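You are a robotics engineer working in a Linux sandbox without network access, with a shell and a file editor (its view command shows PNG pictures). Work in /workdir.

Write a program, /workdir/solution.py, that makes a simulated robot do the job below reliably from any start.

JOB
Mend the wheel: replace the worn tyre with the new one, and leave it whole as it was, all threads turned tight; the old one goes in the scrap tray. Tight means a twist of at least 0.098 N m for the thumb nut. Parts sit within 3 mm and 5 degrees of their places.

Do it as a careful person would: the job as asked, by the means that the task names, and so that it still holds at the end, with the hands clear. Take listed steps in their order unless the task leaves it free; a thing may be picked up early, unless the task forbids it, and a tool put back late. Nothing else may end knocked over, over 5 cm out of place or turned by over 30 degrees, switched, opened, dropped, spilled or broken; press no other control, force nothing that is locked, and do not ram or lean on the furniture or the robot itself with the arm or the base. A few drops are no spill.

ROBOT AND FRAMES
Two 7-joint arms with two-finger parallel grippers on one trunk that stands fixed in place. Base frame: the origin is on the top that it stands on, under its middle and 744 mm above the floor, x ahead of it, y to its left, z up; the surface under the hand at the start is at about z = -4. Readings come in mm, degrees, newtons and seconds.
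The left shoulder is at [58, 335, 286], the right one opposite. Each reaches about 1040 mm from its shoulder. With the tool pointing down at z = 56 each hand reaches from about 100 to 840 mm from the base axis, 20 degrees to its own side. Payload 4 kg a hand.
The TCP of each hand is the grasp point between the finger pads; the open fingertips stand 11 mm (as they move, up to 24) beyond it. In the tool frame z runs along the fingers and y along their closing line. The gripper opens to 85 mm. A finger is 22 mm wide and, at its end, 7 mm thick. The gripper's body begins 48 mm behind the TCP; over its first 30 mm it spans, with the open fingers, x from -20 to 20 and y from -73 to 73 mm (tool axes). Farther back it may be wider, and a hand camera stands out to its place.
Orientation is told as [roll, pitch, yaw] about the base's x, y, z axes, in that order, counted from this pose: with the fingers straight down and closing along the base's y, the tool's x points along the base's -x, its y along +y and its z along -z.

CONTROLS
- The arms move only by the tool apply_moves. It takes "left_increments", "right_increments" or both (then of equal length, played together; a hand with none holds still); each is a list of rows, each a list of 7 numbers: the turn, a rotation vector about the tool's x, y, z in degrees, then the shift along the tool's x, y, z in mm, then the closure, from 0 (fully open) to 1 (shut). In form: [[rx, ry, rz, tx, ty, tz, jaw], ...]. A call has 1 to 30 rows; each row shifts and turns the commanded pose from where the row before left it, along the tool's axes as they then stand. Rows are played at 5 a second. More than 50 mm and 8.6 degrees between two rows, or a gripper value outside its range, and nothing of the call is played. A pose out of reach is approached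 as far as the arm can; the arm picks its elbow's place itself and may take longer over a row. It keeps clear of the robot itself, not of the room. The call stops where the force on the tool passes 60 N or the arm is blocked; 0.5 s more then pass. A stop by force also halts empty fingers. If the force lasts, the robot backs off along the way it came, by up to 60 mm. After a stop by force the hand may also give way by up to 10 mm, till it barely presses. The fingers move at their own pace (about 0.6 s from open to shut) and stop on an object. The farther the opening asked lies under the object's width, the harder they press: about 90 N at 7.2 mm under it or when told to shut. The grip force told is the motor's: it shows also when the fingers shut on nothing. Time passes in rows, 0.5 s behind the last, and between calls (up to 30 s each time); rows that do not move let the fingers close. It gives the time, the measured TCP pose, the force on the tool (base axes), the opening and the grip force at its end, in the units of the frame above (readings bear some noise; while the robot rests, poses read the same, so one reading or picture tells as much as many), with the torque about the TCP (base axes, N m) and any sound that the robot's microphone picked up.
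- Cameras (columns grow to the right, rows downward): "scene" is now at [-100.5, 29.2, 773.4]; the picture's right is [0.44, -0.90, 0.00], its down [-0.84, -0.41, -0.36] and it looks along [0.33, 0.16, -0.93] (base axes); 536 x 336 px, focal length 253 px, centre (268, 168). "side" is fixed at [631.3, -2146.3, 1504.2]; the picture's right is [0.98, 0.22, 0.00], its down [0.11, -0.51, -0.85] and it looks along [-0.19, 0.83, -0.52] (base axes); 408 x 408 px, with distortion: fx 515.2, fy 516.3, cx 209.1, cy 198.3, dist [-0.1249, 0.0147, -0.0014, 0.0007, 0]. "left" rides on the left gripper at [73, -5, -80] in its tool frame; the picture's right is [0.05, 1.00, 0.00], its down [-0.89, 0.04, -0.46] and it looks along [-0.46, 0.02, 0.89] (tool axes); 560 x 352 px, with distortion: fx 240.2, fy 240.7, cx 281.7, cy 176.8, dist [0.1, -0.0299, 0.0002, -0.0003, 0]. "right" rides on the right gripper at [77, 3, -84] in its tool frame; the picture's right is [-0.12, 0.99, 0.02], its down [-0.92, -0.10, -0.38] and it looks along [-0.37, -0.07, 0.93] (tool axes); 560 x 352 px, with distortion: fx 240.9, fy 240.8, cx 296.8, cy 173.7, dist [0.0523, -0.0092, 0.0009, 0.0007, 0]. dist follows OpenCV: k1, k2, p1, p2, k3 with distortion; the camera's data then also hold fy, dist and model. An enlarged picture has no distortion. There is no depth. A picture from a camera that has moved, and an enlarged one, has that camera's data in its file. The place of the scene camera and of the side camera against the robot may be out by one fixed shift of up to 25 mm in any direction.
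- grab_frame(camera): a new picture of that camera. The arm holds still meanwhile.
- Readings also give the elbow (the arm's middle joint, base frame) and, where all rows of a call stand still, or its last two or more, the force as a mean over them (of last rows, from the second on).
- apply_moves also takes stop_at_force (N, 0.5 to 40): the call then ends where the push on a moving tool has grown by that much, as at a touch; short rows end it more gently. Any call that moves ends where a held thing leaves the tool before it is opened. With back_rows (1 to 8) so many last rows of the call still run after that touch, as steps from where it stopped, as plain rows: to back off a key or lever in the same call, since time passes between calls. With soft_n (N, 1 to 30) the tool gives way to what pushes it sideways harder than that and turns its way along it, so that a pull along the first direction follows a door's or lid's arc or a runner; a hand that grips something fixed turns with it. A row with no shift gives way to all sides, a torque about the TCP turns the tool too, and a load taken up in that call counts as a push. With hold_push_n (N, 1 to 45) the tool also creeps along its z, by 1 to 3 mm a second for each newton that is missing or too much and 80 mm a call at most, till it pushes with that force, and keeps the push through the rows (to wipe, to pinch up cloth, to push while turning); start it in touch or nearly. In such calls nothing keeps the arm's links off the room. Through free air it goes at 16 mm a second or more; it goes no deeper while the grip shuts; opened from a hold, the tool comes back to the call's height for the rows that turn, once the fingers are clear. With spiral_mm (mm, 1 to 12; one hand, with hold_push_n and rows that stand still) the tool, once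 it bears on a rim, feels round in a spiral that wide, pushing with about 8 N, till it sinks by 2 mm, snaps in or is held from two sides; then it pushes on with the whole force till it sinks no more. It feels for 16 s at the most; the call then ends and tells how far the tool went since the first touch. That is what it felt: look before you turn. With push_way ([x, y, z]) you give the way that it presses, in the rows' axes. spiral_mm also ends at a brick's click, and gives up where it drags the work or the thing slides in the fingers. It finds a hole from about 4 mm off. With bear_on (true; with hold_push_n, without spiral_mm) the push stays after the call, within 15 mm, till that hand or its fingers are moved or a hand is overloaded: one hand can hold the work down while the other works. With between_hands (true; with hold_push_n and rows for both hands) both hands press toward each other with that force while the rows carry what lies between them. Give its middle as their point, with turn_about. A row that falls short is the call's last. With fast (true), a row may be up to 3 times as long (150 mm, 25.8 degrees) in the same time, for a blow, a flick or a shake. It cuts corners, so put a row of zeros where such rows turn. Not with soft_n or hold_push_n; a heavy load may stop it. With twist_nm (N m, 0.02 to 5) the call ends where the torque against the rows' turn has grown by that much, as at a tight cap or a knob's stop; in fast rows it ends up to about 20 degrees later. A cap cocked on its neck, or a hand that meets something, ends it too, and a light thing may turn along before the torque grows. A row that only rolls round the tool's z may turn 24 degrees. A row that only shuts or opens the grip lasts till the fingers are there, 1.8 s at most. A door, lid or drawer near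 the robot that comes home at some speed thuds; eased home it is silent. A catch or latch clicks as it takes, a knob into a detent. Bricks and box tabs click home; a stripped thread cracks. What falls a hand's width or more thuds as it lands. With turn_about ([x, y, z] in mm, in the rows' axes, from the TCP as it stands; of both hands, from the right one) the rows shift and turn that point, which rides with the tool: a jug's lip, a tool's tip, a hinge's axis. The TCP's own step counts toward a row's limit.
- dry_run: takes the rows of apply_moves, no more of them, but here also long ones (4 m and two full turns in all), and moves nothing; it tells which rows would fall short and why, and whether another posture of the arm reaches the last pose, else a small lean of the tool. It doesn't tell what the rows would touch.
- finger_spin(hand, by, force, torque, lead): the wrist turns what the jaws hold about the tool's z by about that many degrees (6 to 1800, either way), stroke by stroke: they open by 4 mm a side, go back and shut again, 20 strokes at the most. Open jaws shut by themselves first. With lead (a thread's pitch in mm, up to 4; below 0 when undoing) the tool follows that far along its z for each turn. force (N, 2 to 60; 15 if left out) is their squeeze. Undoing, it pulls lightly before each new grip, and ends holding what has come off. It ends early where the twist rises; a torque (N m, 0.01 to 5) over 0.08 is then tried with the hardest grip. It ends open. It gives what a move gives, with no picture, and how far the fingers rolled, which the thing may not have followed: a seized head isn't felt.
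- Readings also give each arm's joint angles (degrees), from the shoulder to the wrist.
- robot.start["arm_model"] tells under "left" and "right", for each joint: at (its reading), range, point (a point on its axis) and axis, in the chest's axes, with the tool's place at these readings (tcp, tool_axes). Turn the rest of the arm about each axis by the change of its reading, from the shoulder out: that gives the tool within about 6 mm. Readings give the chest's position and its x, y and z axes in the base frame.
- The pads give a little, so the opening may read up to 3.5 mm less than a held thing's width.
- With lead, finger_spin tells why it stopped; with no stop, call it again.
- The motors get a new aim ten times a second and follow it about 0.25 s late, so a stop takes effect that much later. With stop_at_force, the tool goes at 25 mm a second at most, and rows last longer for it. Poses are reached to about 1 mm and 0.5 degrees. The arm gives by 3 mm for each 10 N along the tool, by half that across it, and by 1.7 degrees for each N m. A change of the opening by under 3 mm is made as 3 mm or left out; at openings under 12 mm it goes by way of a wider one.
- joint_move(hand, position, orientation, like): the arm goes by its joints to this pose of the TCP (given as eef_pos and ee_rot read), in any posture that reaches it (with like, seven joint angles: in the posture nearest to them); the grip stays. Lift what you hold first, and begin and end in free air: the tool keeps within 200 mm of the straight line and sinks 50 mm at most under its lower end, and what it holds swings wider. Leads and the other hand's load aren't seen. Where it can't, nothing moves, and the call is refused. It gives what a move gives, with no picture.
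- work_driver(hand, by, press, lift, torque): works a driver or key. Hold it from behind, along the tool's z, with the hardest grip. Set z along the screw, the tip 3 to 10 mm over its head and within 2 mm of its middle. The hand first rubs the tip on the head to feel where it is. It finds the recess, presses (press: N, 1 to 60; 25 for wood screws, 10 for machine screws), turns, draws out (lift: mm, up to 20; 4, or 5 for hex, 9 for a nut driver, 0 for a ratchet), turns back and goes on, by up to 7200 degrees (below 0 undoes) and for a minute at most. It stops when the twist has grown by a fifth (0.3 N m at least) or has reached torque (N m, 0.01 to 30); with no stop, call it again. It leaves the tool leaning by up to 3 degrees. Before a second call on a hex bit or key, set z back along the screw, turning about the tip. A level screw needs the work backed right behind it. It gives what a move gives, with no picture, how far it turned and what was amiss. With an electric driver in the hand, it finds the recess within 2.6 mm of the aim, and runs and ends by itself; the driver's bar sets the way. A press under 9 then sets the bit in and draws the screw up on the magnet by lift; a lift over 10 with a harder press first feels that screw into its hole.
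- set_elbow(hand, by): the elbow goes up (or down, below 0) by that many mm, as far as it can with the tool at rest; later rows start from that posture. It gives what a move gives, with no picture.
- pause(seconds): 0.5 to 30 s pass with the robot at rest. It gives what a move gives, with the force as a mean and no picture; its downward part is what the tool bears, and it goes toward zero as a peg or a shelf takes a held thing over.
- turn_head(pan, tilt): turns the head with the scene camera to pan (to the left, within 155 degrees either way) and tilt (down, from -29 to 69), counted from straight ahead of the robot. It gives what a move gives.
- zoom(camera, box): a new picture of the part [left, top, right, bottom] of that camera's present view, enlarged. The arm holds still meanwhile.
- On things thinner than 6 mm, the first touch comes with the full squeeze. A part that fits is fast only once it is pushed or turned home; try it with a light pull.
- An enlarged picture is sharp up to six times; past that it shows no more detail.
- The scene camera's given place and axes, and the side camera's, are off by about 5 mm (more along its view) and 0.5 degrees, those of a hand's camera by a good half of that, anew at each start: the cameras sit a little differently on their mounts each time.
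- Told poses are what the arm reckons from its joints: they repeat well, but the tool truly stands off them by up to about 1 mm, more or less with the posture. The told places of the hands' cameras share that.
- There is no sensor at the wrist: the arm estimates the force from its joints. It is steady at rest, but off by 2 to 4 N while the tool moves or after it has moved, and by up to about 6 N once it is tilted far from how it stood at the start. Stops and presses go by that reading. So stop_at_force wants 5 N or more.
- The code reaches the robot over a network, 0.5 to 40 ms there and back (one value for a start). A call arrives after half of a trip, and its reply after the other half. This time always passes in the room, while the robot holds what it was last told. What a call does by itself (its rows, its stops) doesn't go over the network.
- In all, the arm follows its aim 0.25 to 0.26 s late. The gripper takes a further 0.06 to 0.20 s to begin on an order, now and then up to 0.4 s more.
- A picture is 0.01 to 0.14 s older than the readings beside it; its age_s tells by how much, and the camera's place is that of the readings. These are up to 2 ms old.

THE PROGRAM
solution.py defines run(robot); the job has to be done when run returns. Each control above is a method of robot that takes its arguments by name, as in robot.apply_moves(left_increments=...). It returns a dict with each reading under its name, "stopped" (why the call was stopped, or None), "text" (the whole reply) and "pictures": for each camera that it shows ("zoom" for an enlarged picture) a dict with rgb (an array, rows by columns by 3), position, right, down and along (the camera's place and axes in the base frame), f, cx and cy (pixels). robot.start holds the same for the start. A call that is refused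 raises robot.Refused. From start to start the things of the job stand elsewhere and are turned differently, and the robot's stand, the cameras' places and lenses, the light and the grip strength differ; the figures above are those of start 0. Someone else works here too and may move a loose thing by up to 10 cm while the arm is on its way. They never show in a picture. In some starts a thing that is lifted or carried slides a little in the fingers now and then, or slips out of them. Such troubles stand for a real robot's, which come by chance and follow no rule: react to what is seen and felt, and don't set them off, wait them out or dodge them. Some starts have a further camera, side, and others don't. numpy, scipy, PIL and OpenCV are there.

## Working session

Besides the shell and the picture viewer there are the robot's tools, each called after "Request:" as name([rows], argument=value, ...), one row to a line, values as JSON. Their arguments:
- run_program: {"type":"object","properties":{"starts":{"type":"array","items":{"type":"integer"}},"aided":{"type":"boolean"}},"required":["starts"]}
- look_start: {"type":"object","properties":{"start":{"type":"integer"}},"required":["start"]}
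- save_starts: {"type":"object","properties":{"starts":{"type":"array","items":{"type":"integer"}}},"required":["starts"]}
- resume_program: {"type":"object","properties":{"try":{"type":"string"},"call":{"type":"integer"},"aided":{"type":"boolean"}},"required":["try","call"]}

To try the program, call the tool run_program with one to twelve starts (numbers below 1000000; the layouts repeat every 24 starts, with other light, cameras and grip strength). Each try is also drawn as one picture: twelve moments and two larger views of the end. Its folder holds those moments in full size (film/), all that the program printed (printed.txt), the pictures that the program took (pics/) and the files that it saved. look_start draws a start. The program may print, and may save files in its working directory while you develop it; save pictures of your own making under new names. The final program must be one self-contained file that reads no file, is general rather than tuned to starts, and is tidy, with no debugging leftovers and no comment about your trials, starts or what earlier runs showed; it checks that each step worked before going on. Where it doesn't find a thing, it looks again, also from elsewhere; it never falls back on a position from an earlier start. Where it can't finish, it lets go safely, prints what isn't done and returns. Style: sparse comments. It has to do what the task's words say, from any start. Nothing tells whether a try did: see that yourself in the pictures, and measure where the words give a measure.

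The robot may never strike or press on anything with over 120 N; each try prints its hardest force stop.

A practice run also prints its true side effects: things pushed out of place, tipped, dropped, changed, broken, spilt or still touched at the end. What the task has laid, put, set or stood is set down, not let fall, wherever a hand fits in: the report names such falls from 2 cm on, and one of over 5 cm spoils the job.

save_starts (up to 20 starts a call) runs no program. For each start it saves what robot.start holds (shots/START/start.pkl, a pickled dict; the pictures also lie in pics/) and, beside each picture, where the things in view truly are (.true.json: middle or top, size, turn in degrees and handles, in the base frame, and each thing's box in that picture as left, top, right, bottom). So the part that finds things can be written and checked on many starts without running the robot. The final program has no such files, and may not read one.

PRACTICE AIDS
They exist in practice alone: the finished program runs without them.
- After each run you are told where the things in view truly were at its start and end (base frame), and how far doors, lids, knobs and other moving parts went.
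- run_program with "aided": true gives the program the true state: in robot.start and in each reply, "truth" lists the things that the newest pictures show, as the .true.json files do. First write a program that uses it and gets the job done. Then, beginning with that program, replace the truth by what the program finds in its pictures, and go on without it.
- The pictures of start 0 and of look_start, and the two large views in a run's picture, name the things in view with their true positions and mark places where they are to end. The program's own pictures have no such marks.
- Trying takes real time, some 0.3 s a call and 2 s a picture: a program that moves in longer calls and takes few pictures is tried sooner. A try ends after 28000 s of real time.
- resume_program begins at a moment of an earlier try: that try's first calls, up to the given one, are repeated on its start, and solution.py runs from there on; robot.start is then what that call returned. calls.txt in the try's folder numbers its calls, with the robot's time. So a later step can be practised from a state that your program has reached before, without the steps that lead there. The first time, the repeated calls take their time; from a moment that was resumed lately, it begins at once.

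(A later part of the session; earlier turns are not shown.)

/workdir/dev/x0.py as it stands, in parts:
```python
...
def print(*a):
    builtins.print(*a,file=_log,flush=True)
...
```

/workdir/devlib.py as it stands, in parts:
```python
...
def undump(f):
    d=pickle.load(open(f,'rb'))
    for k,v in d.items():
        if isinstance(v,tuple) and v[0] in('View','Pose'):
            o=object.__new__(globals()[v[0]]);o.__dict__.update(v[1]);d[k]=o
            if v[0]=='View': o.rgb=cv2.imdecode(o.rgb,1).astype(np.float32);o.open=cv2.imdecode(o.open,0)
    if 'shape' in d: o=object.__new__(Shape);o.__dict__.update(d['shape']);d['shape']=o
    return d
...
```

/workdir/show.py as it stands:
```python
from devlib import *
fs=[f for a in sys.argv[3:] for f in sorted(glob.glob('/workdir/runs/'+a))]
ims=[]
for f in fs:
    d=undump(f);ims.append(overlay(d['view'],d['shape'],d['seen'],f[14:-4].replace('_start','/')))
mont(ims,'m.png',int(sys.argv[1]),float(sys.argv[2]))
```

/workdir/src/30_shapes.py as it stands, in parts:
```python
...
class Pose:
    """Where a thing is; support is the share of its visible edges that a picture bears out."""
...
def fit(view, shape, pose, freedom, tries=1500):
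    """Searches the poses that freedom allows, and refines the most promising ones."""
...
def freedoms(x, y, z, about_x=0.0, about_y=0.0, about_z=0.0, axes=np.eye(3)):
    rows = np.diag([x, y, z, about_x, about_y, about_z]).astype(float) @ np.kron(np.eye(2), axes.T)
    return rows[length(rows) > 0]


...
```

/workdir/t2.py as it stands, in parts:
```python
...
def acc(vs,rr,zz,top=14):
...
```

```bash
cd /workdir && cat > t6.py <<'E'
from t2 import *
A=np.arange
for name,rr,zz in (('spacer',A(3,15,.1),A(-2,11,.1)),('thumb_nut',A(3,19,.1),A(-2,14,.1)),('axle_cap',A(5,12,.1),A(-2,17,.1)),('outer_rim',A(3,28,.15),A(22,42,.15)),('new_tyre',A(47,78,.2),A(20,29,.2)),('worn_tyre',A(47,78,.2),A(20,29,.2))):
    vs=[]
    for f in sorted(glob.glob(f'runs/017*/d*_examine_{name}.pkl'))[:7]:
        d=undump(f);p=fit(d['view'],d['shape'],Pose(d['prior'].at,d['seen'].axes),freedoms(1,1,0))
        if p.support>.4 and abs(d['seen'].at[2]-p.at[2])<2: vs.append((d['view'],p.at,d['shape'].scale))
    print(name,len(vs));acc(vs,rr,zz,7)
E
python3 t6.py; python3 show.py 5 .62 '017_start2/d0[0-3][0-6]*spacer*' '017_start13/d*spacer*' '017_start0/d*spacer*' '017_start0/d*worn*' '017_start13/d*new*'
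```

```text
spacer 7
(13.0,7.8:0.43) (4.3,7.4:0.35) (5.1,8.1:0.28) (13.0,0.4:0.28) (14.6,3.4:0.11) (14.9,4.7:0.10) (4.1,1.3:0.09)
thumb_nut 3
(4.3,10.5:0.41) (16.2,10.8:0.37) (17.0,9.9:0.32) (3.1,10.8:0.22) (17.2,1.0:0.20) (16.9,0.4:0.20) (3.9,9.7:0.20)
axle_cap 5
(9.9,11.7:0.58) (7.0,14.8:0.40) (10.0,0.0:0.26) (10.8,10.4:0.17) (11.3,9.6:0.17) (11.2,13.9:0.14) (10.0,7.1:0.14)
outer_rim 7
(17.7,38.8:0.37) (4.5,38.8:0.33) (25.8,26.3:0.32) (24.7,27.4:0.23) (3.6,38.3:0.19) (17.5,27.1:0.16) (18.0,32.3:0.16)
new_tyre 4
(50.4,25.6:0.24) (73.6,24.4:0.23) (50.8,27.2:0.18) (75.8,21.8:0.15) (75.8,20.2:0.14) (77.6,20.0:0.11) (48.4,20.0:0.09)
worn_tyre 3
(50.2,25.6:0.26) (73.4,24.4:0.23) (72.2,25.6:0.15) (51.0,27.8:0.14) (49.4,22.2:0.13) (75.2,20.2:0.12) (50.2,28.8:0.12)
```

View /workdir/m.png

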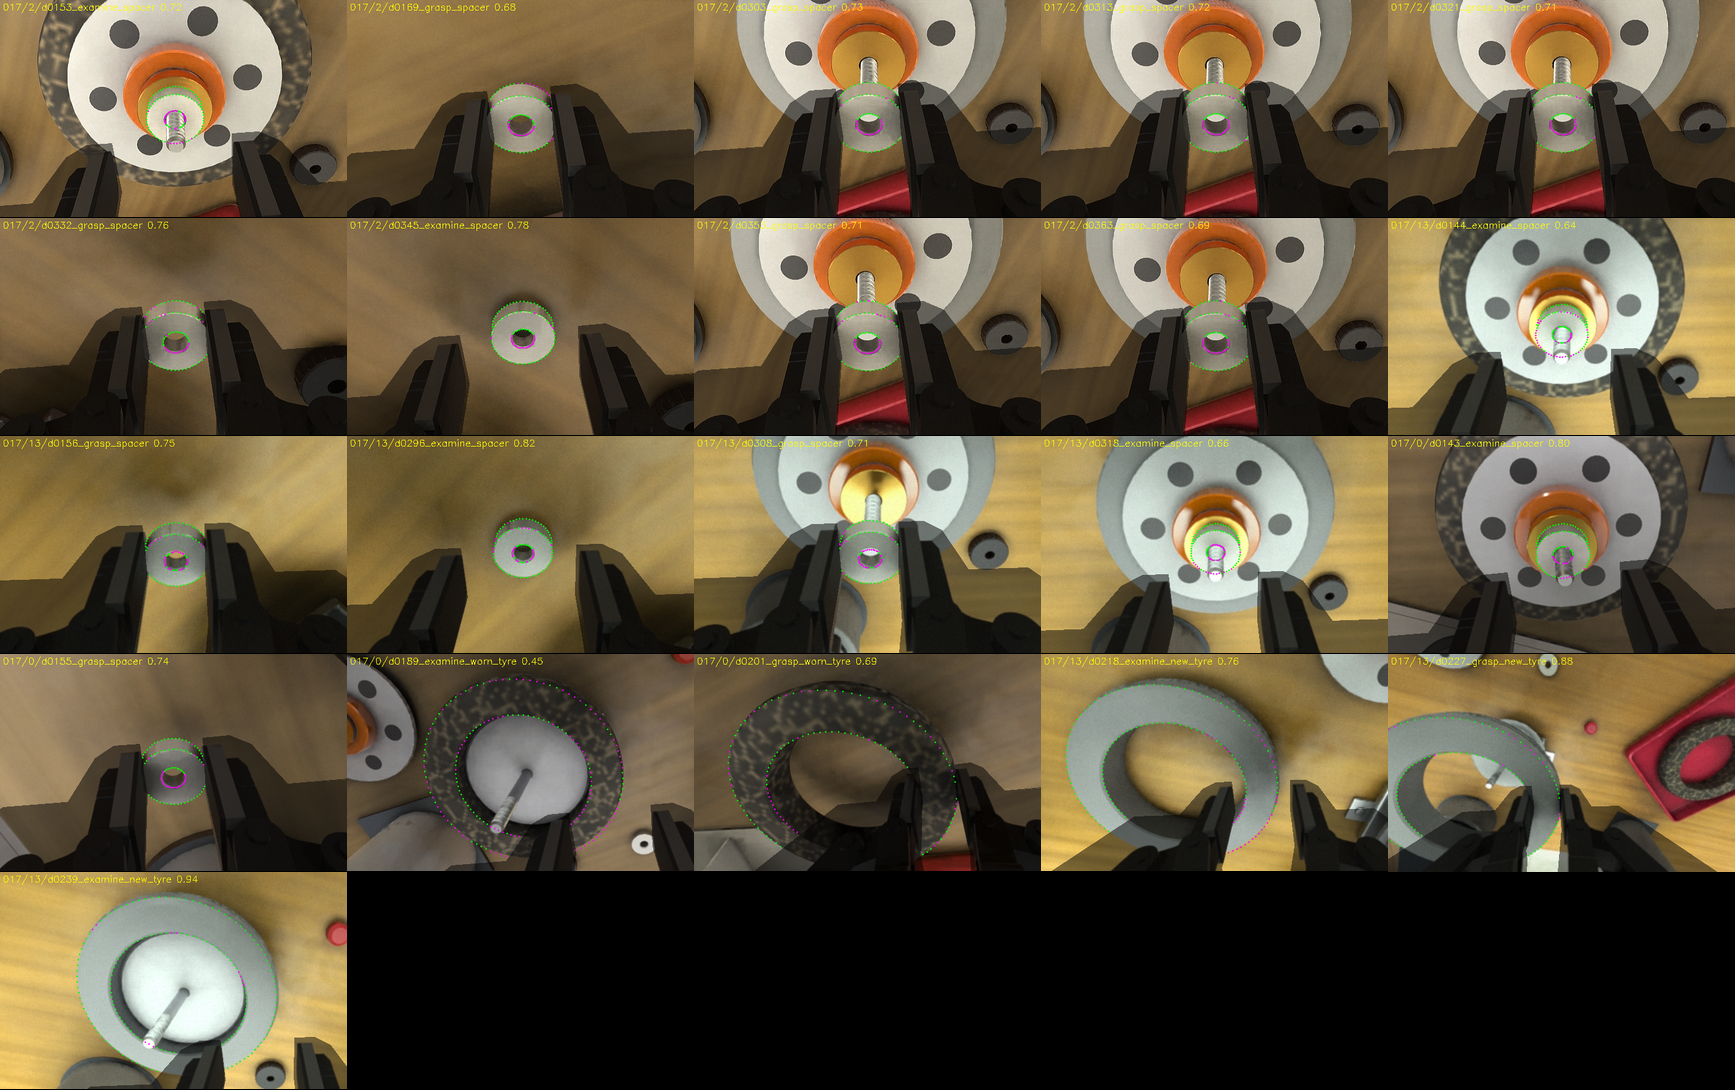

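```bash
cd /workdir && wc -l src/* && cat build.sh resume.sh lg.sh && cat src/10_base.py src/15_dev.py src/20_view.py
```

```text
   67 src/10_base.py
   73 src/15_dev.py
   52 src/20_view.py
  170 src/30_shapes.py
  178 src/35_finding.py
  208 src/40_bodies.py
  188 src/50_arm.py
  287 src/60_scene.py
  530 src/70_repair.py
 1753 total
#!/bin/bash
# ./build.sh [extra.py]  -> dev build ; ./build.sh final -> stripped build
cd /workdir
if [ "$1" = final ]; then cat src/*.py | grep -v '# dev$' > solution.py; else cat src/*.py $1 > solution.py; fi
python3 -c "import ast;ast.parse(open('solution.py').read())"
#!/bin/bash
# resume.sh RUN_startS STEP : builds a solution.py that goes on from that step; prints the call number
cd /workdir; f=runs/$1/state$(printf %02d $2).pkl.gz
echo "RESUME = '$(base64 -w0 $f)'" > /tmp/resume.py; ./build.sh /tmp/resume.py
python3 -c "import gzip,pickle;print('call',pickle.load(gzip.open('$f'))[1])"
#!/bin/bash
# lg.sh RUN[_startS] [all]   events only, or all calls
for d in /workdir/runs/$(printf %03d ${1%%_*})_start${2:-*}; do echo "== ${d##*/}"
if [ -z "$3" ]; then grep -v '^   \. .*off [0-9]*\( fingers rolled.*strokes: [0-9]*\| stops so far: [0-9]*\)*$' $d/log.txt; else cat $d/log.txt; fi | sed -e 's/play<//; s/  */ /g; s/\[ /[/g; s/\.\([] ]\)/\1/g; s/ stops so far: [0-9]*//; s/hand out of reach, approached as far as the arm can/OOR/; s/stopped in row \([0-9]*\) ([a-z]* hand)/@\1/' | cut -c1-260; done
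"""Replaces the worn tyre of a rollator wheel.

The cap, nut, spacer and outer rim (with its bush and reflector) are laid on the bench, the
tyres are swapped, and the parts go back on in reverse order. Units: mm, degrees, newtons.
"""
from contextlib import suppress

import cv2
import numpy as np
from scipy import ndimage, sparse
from scipy.optimize import least_squares
from scipy.sparse.csgraph import dijkstra
from scipy.spatial.transform import Rotation

UP = np.array([0.0, 0.0, 1.0])
TOOL_DOWN = np.diag([-1.0, 1.0, -1.0])


class Stuck(Exception):
    """A step that can't be carried out."""


class Lost(Stuck):
    """The held thing has left the fingers."""


def turn(vector):
    return Rotation.from_rotvec(vector, degrees=True).as_matrix()


def turn_between(a, b):
    return Rotation.from_matrix(a.T @ b).as_rotvec(degrees=True)


def pointing_down(yaw, lean=0.0):
    """Tool axes for a yaw about the vertical and a lean about the closing line."""
    return turn(np.multiply.outer(yaw, UP)) @ TOOL_DOWN @ turn([0, lean, 0])


def yaw_of(axes):
    return np.degrees(np.arctan2(-axes[0, 1], axes[1, 1]))


def wrap(angle):
    return (angle + 180) % 360 - 180


def heading(angle):
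    a = np.radians(angle)
    return np.stack([np.cos(a), np.sin(a), np.zeros_like(a)], -1)


def bearing(vector):
    return np.degrees(np.arctan2(vector[..., 1], vector[..., 0]))


def length(vector):
    return np.sqrt(np.sum(np.square(vector), -1))


def at_height(point, z):
    return np.array([point[0], point[1], z], float)


def fingertip(opening):
    """How far the fingertips stand beyond the TCP."""
    return np.sqrt(57.15 ** 2 - (opening / 2 - 5.5) ** 2) - 32.8
import pickle, time, sys  # dev
_logf = None  # dev
_t0 = time.time()  # dev
def log(*a):  # dev
    global _logf  # dev
    if _logf is None: _logf = open("log.txt", "w")  # dev
    with np.printoptions(precision=1, suppress=True, linewidth=200):  # dev
        print(*[round(float(x), 2) if isinstance(x, (float, np.floating)) else x for x in a], file=_logf, flush=True)  # dev
def log_reply(arm):  # dev
    r = arm.reply  # dev
    extra = [l for l in r["text"].split("\n") if not l.startswith(("left_", "right_", "chest", "head", "t:")) and "joints allow" not in l]  # dev
    who = "<".join(sys._getframe(k).f_code.co_name for k in (3, 4, 5) if _depth() > k)  # dev
    log("   .", _calls[0], arm.side[0], r["t"], who, arm.tcp, round(yaw_of(arm.axes)), "F", arm.force, "op", arm.opening, arm.squeeze, "q", arm.joints.round().astype(int), "off", round(length(posture(arm.side, arm.tcp, arm.axes)[1] - arm.joint_points()[3])), *[e.replace("the force on the tool changed by as much as was asked; the commanded pose now lies on the row's line, as far along as the tool got", "TOUCH") for e in extra])  # dev
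def _depth():  # dev
    f, n = sys._getframe(1), 0  # dev
    while f: f, n = f.f_back, n + 1  # dev
    return n  # dev
_calls = [0]  # dev
_truth = {}  # dev
class Spy:  # dev
    def __init__(self, robot): self._r = robot; self.start = robot.start; self.Refused = robot.Refused; self.note(robot.start)  # dev
    def note(self, r):  # dev
        if r.get("pictures"): _truth.update({t["name"]: dict(t, call=_calls[0]) for t in r.get("truth") or [] if "centre" in t})  # dev
    def __getattr__(self, n):  # dev
        def f(**k):  # dev
            _calls[0] += 1  # dev
            r = getattr(self._r, n)(**k); self.note(r)  # dev
            return r  # dev
        return f  # dev
def dump(name, **k):  # dev
    for v in list(k.values()) + list(k.get("views", [])):  # dev
        if isinstance(v, View): v.blurred = {}  # dev
    def pack(v):  # dev
        if isinstance(v, View): return ("View", dict(v.__dict__, rgb=cv2.imencode(".png", v.rgb.astype(np.uint8))[1], open=cv2.imencode(".png", v.open)[1]))  # dev
        if isinstance(v, Pose): return ("Pose", v.__dict__)  # dev
        if isinstance(v, list): return [pack(x) for x in v]  # dev
        return v  # dev
    with open(f"d{_calls[0]:04d}_{name.replace(' ', '_')}.pkl", "wb") as f: pickle.dump({a: pack(b) for a, b in k.items()}, f)  # dev
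def off(thing, pose=None):  # dev
    t = _truth.get({"spacer": "axle spacer"}.get(thing.name, thing.name))  # dev
    if not t or t["call"] < _calls[0] - 1: return "-"  # dev
    p = pose or thing.pose  # dev
    c = p.place(UP * (15.5 * thing.shape.scale if thing.kind == "rim" else thing.shape.height / 2))  # dev
    return f"ERR{(c - t['centre']).round(1)} tilt {p.tilt():.1f}/{t.get('tilt')}"  # dev
def keep(what, view, thing, prior, seen):  # dev
    dump(what + "_" + thing.name, view=view, shape=thing.shape.__dict__, prior=prior, seen=seen, truth=dict(_truth))  # dev
def flat(o, memo):  # dev
    if isinstance(o, Spy): return ("@robot",)  # dev
    if type(o).__name__ in ("Repair", "Arm", "Thing", "Shape", "Pose", "View", "Bench", "Block", "Drum"):  # dev
        if id(o) in memo: return ("@ref", id(o))  # dev
        memo.add(id(o)); d = dict(o.__dict__)  # dev
        if isinstance(o, View): d.update(rgb=o.rgb.astype(np.uint8), blurred={})  # dev
        if isinstance(o, Arm): d.update(reply=None)  # dev
        return ("@obj", id(o), type(o).__name__, {k: flat(v, memo) for k, v in d.items()})  # dev
    if isinstance(o, (list, set)): return ("@" + type(o).__name__, [flat(v, memo) for v in o])  # dev
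    return o  # dev
def unflat(o, memo, robot):  # dev
    if not (isinstance(o, tuple) and o and isinstance(o[0], str) and o[0][0] == "@"): return o  # dev
    if o[0] == "@robot": return robot  # dev
    if o[0] == "@ref": return memo[o[1]]  # dev
    if o[0] != "@obj": return (list if o[0] == "@list" else set)(unflat(v, memo, robot) for v in o[1])  # dev
    x = memo[o[1]] = object.__new__(globals()[o[2]])  # dev
    x.__dict__.update({k: unflat(v, memo, robot) for k, v in o[3].items()})  # dev
    if o[2] == "View": x.rgb = x.rgb.astype(np.float32)  # dev
    return x  # dev
def save_state(repair, k):  # dev
    import gzip  # dev
    with gzip.open(f"state{k:02d}.pkl.gz", "wb", 1) as f: pickle.dump((k, _calls[0], flat(repair, set())), f)  # dev
def load_state(robot, path=None):  # dev
    import gzip, base64  # dev
    k, _calls[0], o = pickle.loads(gzip.decompress(open(path, "rb").read() if path else base64.b64decode(RESUME)))  # dev
    repair = unflat(o, {}, robot)  # dev
    return repair, repair.steps()[k:]  # dev


class View:
    """A picture with its camera; a hand's picture also knows where the fingers are."""

    def __init__(self, picture):
        self.rgb = np.asarray(picture["rgb"], np.float32)
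        self.eye = np.array(picture["position"], float)
        self.axes = np.column_stack([picture[k] for k in ("right", "down", "along")])
        self.focal = np.array([picture["f"], picture.get("fy", picture["f"])])
        self.middle = np.array([picture["cx"], picture["cy"]]) - 0.5
        self.dist = picture.get("dist")
        self.size = np.array(self.rgb.shape[1::-1])
        self.open = np.ones(self.rgb.shape[:2], np.uint8)
        self.tcp = self.tool = None
        self.blurred = {}

    def project(self, points):
        local = (points - self.eye) @ self.axes
        flat = local[..., :2] / np.maximum(local[..., 2:], 1e-3)
        if self.dist is not None:
            k1, k2, p1, p2, k3 = self.dist
            x, y = np.clip(flat[..., 0], -2, 2), np.clip(flat[..., 1], -2, 2)
            r2 = np.minimum(x * x + y * y, 2.2)
            skew = np.stack([2 * p1 * x * y + p2 * (r2 + 2 * x * x),
                             p1 * (r2 + 2 * y * y) + 2 * p2 * x * y], -1)
            flat = flat * (1 + r2 * (k1 + r2 * (k2 + r2 * k3)))[..., None] + skew
        return np.clip(flat * self.focal + self.middle, -9000, 9000)

    def shows(self, pixels):
        return self.sample(pixels, self.open.astype(np.float32), cv2.BORDER_CONSTANT) > 0.99

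    def sample(self, pixels, image=None, border=cv2.BORDER_REPLICATE):
        image = self.rgb if image is None else image
        flat = np.asarray(pixels, np.float32).reshape(-1, 2)
        padded = np.resize(flat, (len(flat) // 512 + 1, 512, 2))
        values = cv2.remap(image, padded, None, cv2.INTER_LINEAR, borderMode=border)
        return values.reshape(-1, *image.shape[2:])[:len(flat)].reshape(pixels.shape[:-1] + image.shape[2:])

    def tones(self, blur):
        if blur not in self.blurred:
            self.blurred[blur] = np.log(cv2.GaussianBlur(self.rgb, (0, 0), blur) + 60)
        return self.blurred[blur]

    def hide(self, corners):
        """Marks the outline of a convex body as blocked."""
        corners = corners[(corners - self.eye) @ self.axes[:, 2] > 10]
        if len(corners) > 2:
            cv2.fillConvexPoly(self.open, cv2.convexHull(self.project(corners).astype(np.int32)), 0)

    def pixel_size(self, point):
        return max((point - self.eye) @ self.axes[:, 2], 1.0) / self.focal[0]
```

```bash
cd /workdir && cat src/30_shapes.py src/35_finding.py
```

```text
# Per kind: edge circles (radius, height) and solids (inner radius, outer radius, foot, top).
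PROFILES = {
    "cap": ([(10, 0), (10, 11.7), (7, 14.8)], [(0, 10, 0, 11.7), (0, 7, 11.7, 14.8)]),
    "nut": ([(17.1, 0.8), (16.2, 11), (4.7, 11)], [(4.7, 17, 0, 10.2), (4.7, 16.2, 10.2, 11)]),
    "spacer": ([(13, 0), (13, 8), (4.7, 8)], [(4.7, 13, 0, 8)]),
    "rim": ([(56.7, 15), (17.7, 39), (4.6, 39)], [(0, 56.7, 0, 15), (0, 26, 15, 27), (4.6, 17.7, 27, 39)]),
    "tyre": ([(73.6, 25.5), (50.4, 25.8)], [(50.4, 75.8, 5, 21), (50.4, 73.6, 0, 25.8)]),
    "hub": ([(48.2, 10.7), (3.1, 82)], [(0, 48.2, 0, 10.7), (0, 3.1, 10.7, 82)]),
    "wheel": ([(56.7, 30), (10, 86.2), (7, 89.3)],
              [(0, 56.7, 0, 30), (0, 26.5, 30, 42), (0, 18.5, 42, 76), (0, 10, 76, 86.2), (0, 7, 86.2, 89.3)]),
}
# The evenly coloured ring that each shows from above: inner radius, outer radius, height.
FACES = {"cap": (0, 10, 8), "nut": (6, 17, 8), "spacer": (6, 13, 6), "rim": (30, 56, 15),
         "tyre": (52, 73, 24), "hub": (8, 48, 10.7), "wheel": (30, 56, 30)}
# Heights over the face of the inner rim that bears the tyre.
SEATS = {"tyre": 0.0, "rim": 15.0, "spacer": 54.0, "nut": 62.7, "cap": 74.4}
BENCH, HUB_TOP, THREAD_START, AXLE_TIP, CAP_TOP = -33.7, 10.7, 70.8, 82.0, 89.3
TRAY_HALF, TRAY_HEIGHT, TRAY_FLOOR = 99.3, 25.0, 4.0
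USUAL_SCALE = 0.96


class Shape:
    """The edges and the bulk of a thing, about the middle of its foot."""

    def __init__(self, kind, scale, dots=None):
        self.kind, self.scale = kind, scale
        points, tangents = [], []
        if kind == "tray":
            self.solids = np.zeros((0, 4))
            self.radius, self.height = TRAY_HALF * scale * 1.36, TRAY_HEIGHT * scale
            self.face = np.array([0, TRAY_HALF, TRAY_HEIGHT / 2]) * scale
            for side in np.arange(4) * 90.0:
                along = heading(side + 90)
                for offset in np.linspace(-80, 80, 24):
                    points.append([heading(side) * TRAY_HALF + along * offset + UP * (TRAY_HEIGHT - 1)])
                    tangents.append([along])
        else:
            rings, solids = PROFILES[kind]
            self.solids = np.array(solids, float) * scale
            self.radius, self.height = self.solids[:, 1].max(), self.solids[:, 3].max()
            self.face = np.array(FACES[kind]) * scale
            circles = [(UP * z, r, int(20 + 10 * np.sqrt(r))) for r, z in rings]
            if dots is not None:
                circles += [(heading(dots + 60.0 * k) * 38.96 + UP * rings[0][1], 7.47, 20) for k in range(6)]
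            for centre, r, count in circles:
                angles = np.arange(count) * 360.0 / count
                points.append(centre + r * heading(angles))
                tangents.append(heading(angles + 90))
        self.points, self.tangents = np.vstack(points) * scale, np.vstack(tangents)

    def unshadowed(self, eye):
        """Which edge points an eye (in the thing's frame) sees past the thing itself."""
        rays = eye - self.points
        rays /= length(rays)[:, None]
        steps = np.geomspace(0.5, 2.5 * max(self.radius, self.height), 40)
        spots = self.points[:, None] + rays[:, None] * steps[:, None]
        r, z = length(spots[..., :2]), spots[..., 2]
        blocked = np.zeros(len(rays), bool)
        for inner, outer, foot, top in self.solids:
            blocked |= ((r > inner + 0.2) & (r < outer - 0.2) & (z > foot) & (z < top - 0.1)).any(1)
        return ~blocked


class Pose:
    """Where a thing is; support is the share of its visible edges that a picture bears out."""

    def __init__(self, at, axes=None, support=0.0):
        self.at = np.array(at, float)
        self.axes = np.eye(3) if axes is None else axes
        self.support = support

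    def moved(self, step):
        return Pose(self.at + step[:3], turn(step[3:]) @ self.axes)

    def place(self, points):
        return points @ self.axes.T + self.at

    def within(self, at, axes):
        return Pose(axes.T @ (self.at - at), axes.T @ self.axes, self.support)

    def carried_by(self, at, axes):
        return Pose(at + axes @ self.at, axes @ self.axes, self.support)

    def tilt(self):
        return np.degrees(np.arccos(np.clip(self.axes[2, 2], -1, 1)))


def outline(view, shape, pose):
    """The visible edge points (thing's frame), with their pixels and normals."""
    seen = shape.unshadowed(pose.axes.T @ (view.eye - pose.at))
    pixels = view.project(pose.place(shape.points))
    along = view.project(pose.place(shape.points + 0.1 * shape.tangents)) - pixels
    normals = along[:, ::-1] * [1, -1] / (length(along)[:, None] + 1e-9)
    keep = seen & view.shows(pixels)
    return shape.points[keep], pixels[keep], normals[keep], seen.sum()


def nearest_edges(view, pixels, normals, reach):
    """Offsets along the normals to the best nearby edge, and whether there is one."""
    offsets = np.arange(-reach - 1, reach + 1.1, 0.5)
    tones = view.sample(pixels[:, None] + offsets[:, None] * normals[:, None], view.tones(0.9))
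    slope = length(tones[:, 2:] - tones[:, :-2])
    peak = (slope[:, 1:-1] >= slope[:, :-2]) & (slope[:, 1:-1] >= slope[:, 2:])
    merit = peak * np.sqrt(slope[:, 1:-1]) * np.exp(-0.5 * (offsets[2:-2] / reach) ** 2)
    rows, k = np.arange(len(pixels)), merit.argmax(1) + 1
    a, b, c = slope[rows, k - 1], slope[rows, k], slope[rows, k + 1]
    found = peak[rows, k - 1] & (b > 0.022)
    return offsets[k + 1] + 0.25 * np.clip((a - c) / (a - 2 * b + c - 1e-9), -1, 1), found


def refine(view, shape, pose, freedom, reaches=(5, 3, 2, 1.5)):
    """Fits the pose to the picture's edges; the rows of freedom are the likely ways to be off."""
    state = np.zeros(len(freedom))
    for reach in reaches:
        points, pixels, normals, _ = outline(view, shape, pose.moved(state @ freedom))
        if len(points) < 12:
            return Pose(pose.at, pose.axes)
        offsets, found = nearest_edges(view, pixels, normals, reach)
        slopes = np.column_stack([
            np.sum((view.project(pose.moved(state @ freedom + 0.01 * row).place(points)) - pixels) * normals, 1)
            for row in freedom]) / 0.01
        step = np.zeros(len(freedom))
        for spread in (reach, reach / 2, reach / 3, reach / 4):
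            weights = found / (1 + ((offsets - slopes @ step) / spread) ** 2) ** 2
            step = np.linalg.solve(slopes.T @ (slopes * weights[:, None]) + 2 * np.eye(len(step)),
                                   slopes.T @ (weights * offsets) - 2 * state)
        state = state + step
    pose = pose.moved(state @ freedom)
    points, pixels, normals, total = outline(view, shape, pose)
    if len(points) >= 12:
        offsets, found = nearest_edges(view, pixels, normals, 3)
        close = abs(offsets) < max(1.0, 0.3 / view.pixel_size(pose.at))
        pose.support = np.sum(found & close) / max(len(points), 0.45 * total)
    return pose


def fit(view, shape, pose, freedom, tries=1500):
    """Searches the poses that freedom allows, and refines the most promising ones."""
    points, pixels, normals, _ = outline(view, shape, pose)
    if len(points) < 12:
        return Pose(pose.at, pose.axes)
    steps = np.random.default_rng(0).normal(size=(tries, len(freedom))) @ freedom
    steps *= np.linspace(0, 1, tries)[:, None] ** 0.5
    spots = np.einsum("nij,kj->nki", turn(steps[:, 3:]), points @ pose.axes.T) + pose.at + steps[:, None, :3]
    pixels, tones = view.project(spots), view.tones(1.5)

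    def change(way):
        return length(view.sample(pixels + 2 * way, tones) - view.sample(pixels - 2 * way, tones))

    merit = np.tanh(np.maximum(change(normals) - 1.5 * change(normals[:, ::-1] * [1, -1]), 0) / 0.15).mean(1)
    starts = steps[[0, *np.argsort(-merit)[:5]]]
    return max((refine(view, shape, pose.moved(step), freedom) for step in starts), key=lambda p: p.support)


def freedoms(x, y, z, about_x=0.0, about_y=0.0, about_z=0.0, axes=np.eye(3)):
    rows = np.diag([x, y, z, about_x, about_y, about_z]).astype(float) @ np.kron(np.eye(2), axes.T)
    return rows[length(rows) > 0]


def dot_phase(view, pose, shape):
    """The bearing of the rim's six dots."""
    angles = np.arange(0.0, 360, 2)
    face = PROFILES[shape.kind][0][0][1]
    pixels = view.project(pose.place((38.96 * heading(angles) + UP * face) * shape.scale))
    facing = abs(wrap(angles - bearing(pose.axes.T @ (view.eye - pose.at)))) < 120
    keep = view.shows(pixels) & facing
    light = view.sample(pixels)[:, 1]
    return np.degrees(np.angle(np.sum((keep * (np.median(light) - light)) * np.exp(6j * np.radians(angles))))) / 6


def grid(centre, reach, step):
    line = np.arange(-round(reach / step), round(reach / step) + 1) * step
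    return centre + np.stack(np.broadcast_arrays(line[:, None], line, 0.0), -1)


def ramp(values, low, high):
    return np.clip((values - low) / (high - low), 0, 1)


def colours(view, points):
    """Lightness, warmth and redness at the points, and whether the picture shows them."""
    pixels = view.project(points)
    red, green, blue = np.moveaxis(np.log(np.exp(view.sample(pixels, view.tones(0.9))) - 48), -1, 0)
    steep = view.eye[2] - points[..., 2] > 0.45 * length(view.eye - points)
    return np.stack([green, red - blue, red - green], -1), view.shows(pixels) & steep


def paints(view, points):
    """How grey and how red the points look against the bench's wood, and whether they are shown."""
    colour, shown = colours(view, points)
    _, warmth, redness = np.moveaxis(colour - view.wood, -1, 0)
    red = ramp(redness - 0.3 * np.maximum(warmth, 0), 0.08, 0.2)
    return ramp(-warmth / view.wood_warmth, 0.25, 0.6) * (1 - red), red, shown


def share(values, shown, mask, least=0.4):
    """The mean of the values under a mask that slides over them."""
    mask = mask.astype(np.float32) / mask.sum()
    total, seen = (cv2.filter2D(np.float32(v), -1, mask, borderType=cv2.BORDER_CONSTANT) for v in (values * shown, shown))
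    return total / np.maximum(seen, least)


def peaks(score, least, spread, count):
    found = np.argwhere((score == ndimage.maximum_filter(score, int(spread))) & (score > least))
    return sorted(map(tuple, found), key=lambda cell: -score[cell])[:count]


def find_wheel(view):
    """The whole wheel: a white disc between a dark tyre and an orange middle."""
    points = grid(55 * UP, 900, 4)
    colour, shown = colours(view, points)
    blue = colour @ [1, -1, 1]
    r = length(grid(0, 76, 4))
    middle, disc, tyre = (share(blue, shown, (r >= a) & (r < b), 0.01) for a, b in ((0, 22), (30, 52), (58, 70)))
    score = (disc - np.maximum(middle, tyre)) * (share(1, shown, r < 70, 1) > 0.7)
    shape, poses = Shape("wheel", USUAL_SCALE), []
    for cell in peaks(score, 0.12, 25, 3):
        poses.append(fit(view, shape, Pose(points[cell] - 29 * UP), freedoms(3, 3, 0), 200))
        poses[-1].support *= score[cell]
    return max(poses, key=lambda pose: pose.support, default=None)


def find(view, shape, near, reach):
    """The poses at which a picture shows such a thing lying level with a given point."""
    step = max(shape.radius / 16, reach / 500)
    points = grid(near + shape.face[2] * UP, reach + 2 * shape.radius, step)
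    grey, red, shown = paints(view, points)
    paint = red if shape.kind in ("cap", "tray") else grey
    r = length(grid(0, 1.9 * shape.radius, step))
    inner, outer, _ = shape.face
    margin = 0.12 * shape.radius + 5
    around = (r > shape.radius + margin) & (r < shape.radius + 2 * margin) | (r < inner - 20)
    score = share(paint, shown, (r >= inner) & (r < outer)) - 0.8 * share(paint, shown, around, 0.01)
    seen, poses = share(1, shown, r < shape.radius, 1), []
    for cell in peaks(score, 0.3, 1.5 * shape.radius / step, 4):
        slack = 2 + 0.07 * shape.radius
        ways = freedoms(slack, slack, 1.5, about_z=12 * (shape.kind == "tray"))
        pose = max((fit(view, shape, Pose(at_height(points[cell], near[2]), turn(yaw * UP)), ways, 500)
                    for yaw in ((0, 30, 60) if shape.kind == "tray" else (0,))), key=lambda pose: pose.support)
        if pose.support > 0.55:
            poses.append(Pose(pose.at, pose.axes, (pose.support + score[cell]) / 2 * (0.7 + 0.3 * seen[cell])))
    return poses


class Bench:
    """The bench top as a map: its edges, its bare wood, and what else stands on it."""

    STEP = 6.0

    def __init__(self, view, wheel):
        self.lay_out(wheel, wheel[2] + BENCH * USUAL_SCALE)
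        self.inside = self.bare = abs(length(self.cells - wheel) - 150) < 50
        self.warmth = 1.0
        self.tint(view)
        white, shown = colours(view, wheel + 29 * UP + 49 * heading(np.arange(0.0, 360, 5)))
        self.warmth = max(view.wood[1] - np.percentile(white[shown, 1], 30), 0.25)
        self.normals = self.offsets = None

    def lay_out(self, middle, z):
        self.middle, self.z = middle, z
        self.cells = grid(at_height(middle, z), 1000, self.STEP)

    def tint(self, view):
        """Notes the wood's colour in a picture, as each has a cast of its own."""
        colour, shown = colours(view, self.cells[self.bare])
        if shown.sum() < 30:
            colour, shown = colours(view, self.cells[self.inside])
        colour = colour[shown] if shown.any() else colour
        colour = colour[::len(colour) // 400 + 1]
        alike = length(colour[:, None, 1:] - colour[:, 1:]) < 0.07
        wooden = (colour[:, 1] > 0.15) & (colour[:, 2] < 0.85 * colour[:, 1])
        view.wood = np.median(colour[alike[np.argmax(alike.sum(1) * (0.2 + wooden))]], 0)
        view.wood_warmth = self.warmth
        return view

    def woods(self, view):
        grey, red, shown = paints(view, self.cells)
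        return (np.maximum(grey, red) < 0.5) & shown, shown

    def borders(self, view):
        """Where the wood ends in a picture: places, outward bearings and weights."""
        colour, shown = colours(view, self.cells)
        smooth = cv2.GaussianBlur((colour - view.wood) * [1, 2, 4], (0, 0), 1.3)
        wood = ramp(np.hypot(smooth[..., 1] / self.warmth, 3 * (smooth[..., 2] - 0.9 * smooth[..., 1])), 0.75, 0.35)
        dx, dy = np.gradient(smooth, axis=(0, 1))
        cells = np.argwhere((length(np.hypot(dx, dy)) > 0.015) & ndimage.binary_erosion(shown, iterations=3))
        ways = np.degrees(np.angle(np.sum((dx + 1j * dy)[tuple(cells.T)] ** 2, -1))) / 2
        cells, ways = np.vstack([cells, cells]), np.hstack([ways, ways + 180])
        hop = np.round(2.6 * heading(ways)[:, :2]).astype(int)
        before, beyond = tuple((cells - hop).T), tuple((cells + hop).T)
        weights = wood[before] * (1 - 0.5 * wood[beyond]) * ramp(length(smooth[before] - smooth[beyond]), 0.06, 0.2)
        return np.column_stack([self.cells[tuple(cells.T)] - self.middle, ways, weights])[weights > 0]

    def trace(self, views):
        """Finds the rectangle that the innermost straight borders of the wood form."""
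        borders = np.vstack([self.borders(view) for view in views])
        offsets = np.arange(0, 1000, self.STEP)
        feet = np.array([*SHOULDERS.values(), np.zeros(3)]) - self.middle

        def votes(angle):
            alike = borders[abs(wrap(borders[:, 3] - angle)) < 12]
            counts = np.histogram(alike[:, :3] @ heading(angle), np.append(offsets, 1e3) - 3, weights=alike[:, 4])[0]
            counts = ndimage.gaussian_filter1d(counts, 1) - ndimage.gaussian_filter1d(counts, 6)
            possible = offsets > max((feet @ heading(angle)).max() - 25, 50)
            inner = np.maximum.accumulate(np.append(np.zeros(5), (counts * possible)[:-5]))
            return np.where(possible, counts - 0.8 * inner, -1e6), counts.max()

        def pair(angle, low, high):
            (ahead, a), (behind, b), span = votes(angle), votes(angle + 180), offsets[:, None] + offsets
            total = np.where((span > low) & (span < high), ahead[:, None] + behind, -1e6)
            i, j = np.unravel_index(total.argmax(), total.shape)
            return total[i, j] + a + b, offsets[i], offsets[j]

        fits = [(angle, pair(angle, 690, 790), pair(angle + 90, 1250, 1400)) for angle in np.arange(0.0, 180)]
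        angle, across, along = max(fits, key=lambda entry: entry[1][0] + entry[2][0])
        self.normals = heading(angle + np.array([0.0, 180, 90, 270]))
        self.offsets = np.array(across[1:] + along[1:]) + self.normals @ self.middle
        self.inside = self.margin(self.cells) > 0
        self.bare = self.inside & np.any([self.woods(view)[0] for view in views], 0)

    def margin(self, points):
        return (self.offsets - points @ self.normals.T).min(-1)

    def fixtures(self, views, known):
        """Tall prisms over whatever stands on the bench besides the known bodies, and the wall behind it."""
        wood, other, red = (np.zeros_like(self.inside) for _ in range(3))
        for view in views:
            whole, view.open = view.open, view.open.copy()
            for body in known:
                view.hide(body.corners)
            bare, shown = self.woods(view)
            wood, other, red = wood | bare, other | shown, red | shown & (paints(view, self.cells)[1] > 0.5)
            view.open = whole
        taken = other & ~wood & (self.margin(self.cells) > 25)
        taken = ndimage.binary_closing(taken, iterations=2)
        taken = ndimage.binary_opening(taken, length(grid(0, 5, 1)) < 5) | ndimage.binary_opening(taken & red, iterations=3)
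        labels, count = ndimage.label(taken)
        blocks = []
        for label in 1 + np.argsort(-np.bincount(labels.ravel(), minlength=count + 1)[1:]):
            blob = ndimage.binary_dilation(labels == label, iterations=6, mask=other & ~wood & self.inside)
            hull = cv2.approxPolyDP(cv2.convexHull(np.float32(self.cells[blob][:, :2])), 4, True)[:, 0]
            normals = heading(bearing(np.roll(hull, -1, 0) - hull) - 90)
            corners = [at_height(corner, z) for corner in hull for z in (self.z, self.z + 300)]
            blocks.append(Block(corners, np.vstack([normals, heading(np.arange(0.0, 360, 30)), UP])))
        back = np.argmin((self.offsets - self.normals @ blocks[0].corners.mean(0))[:2]) if blocks else 0
        return blocks, Block([self.normals[back] * (self.offsets[back] - 15)], [-self.normals[back]])
```

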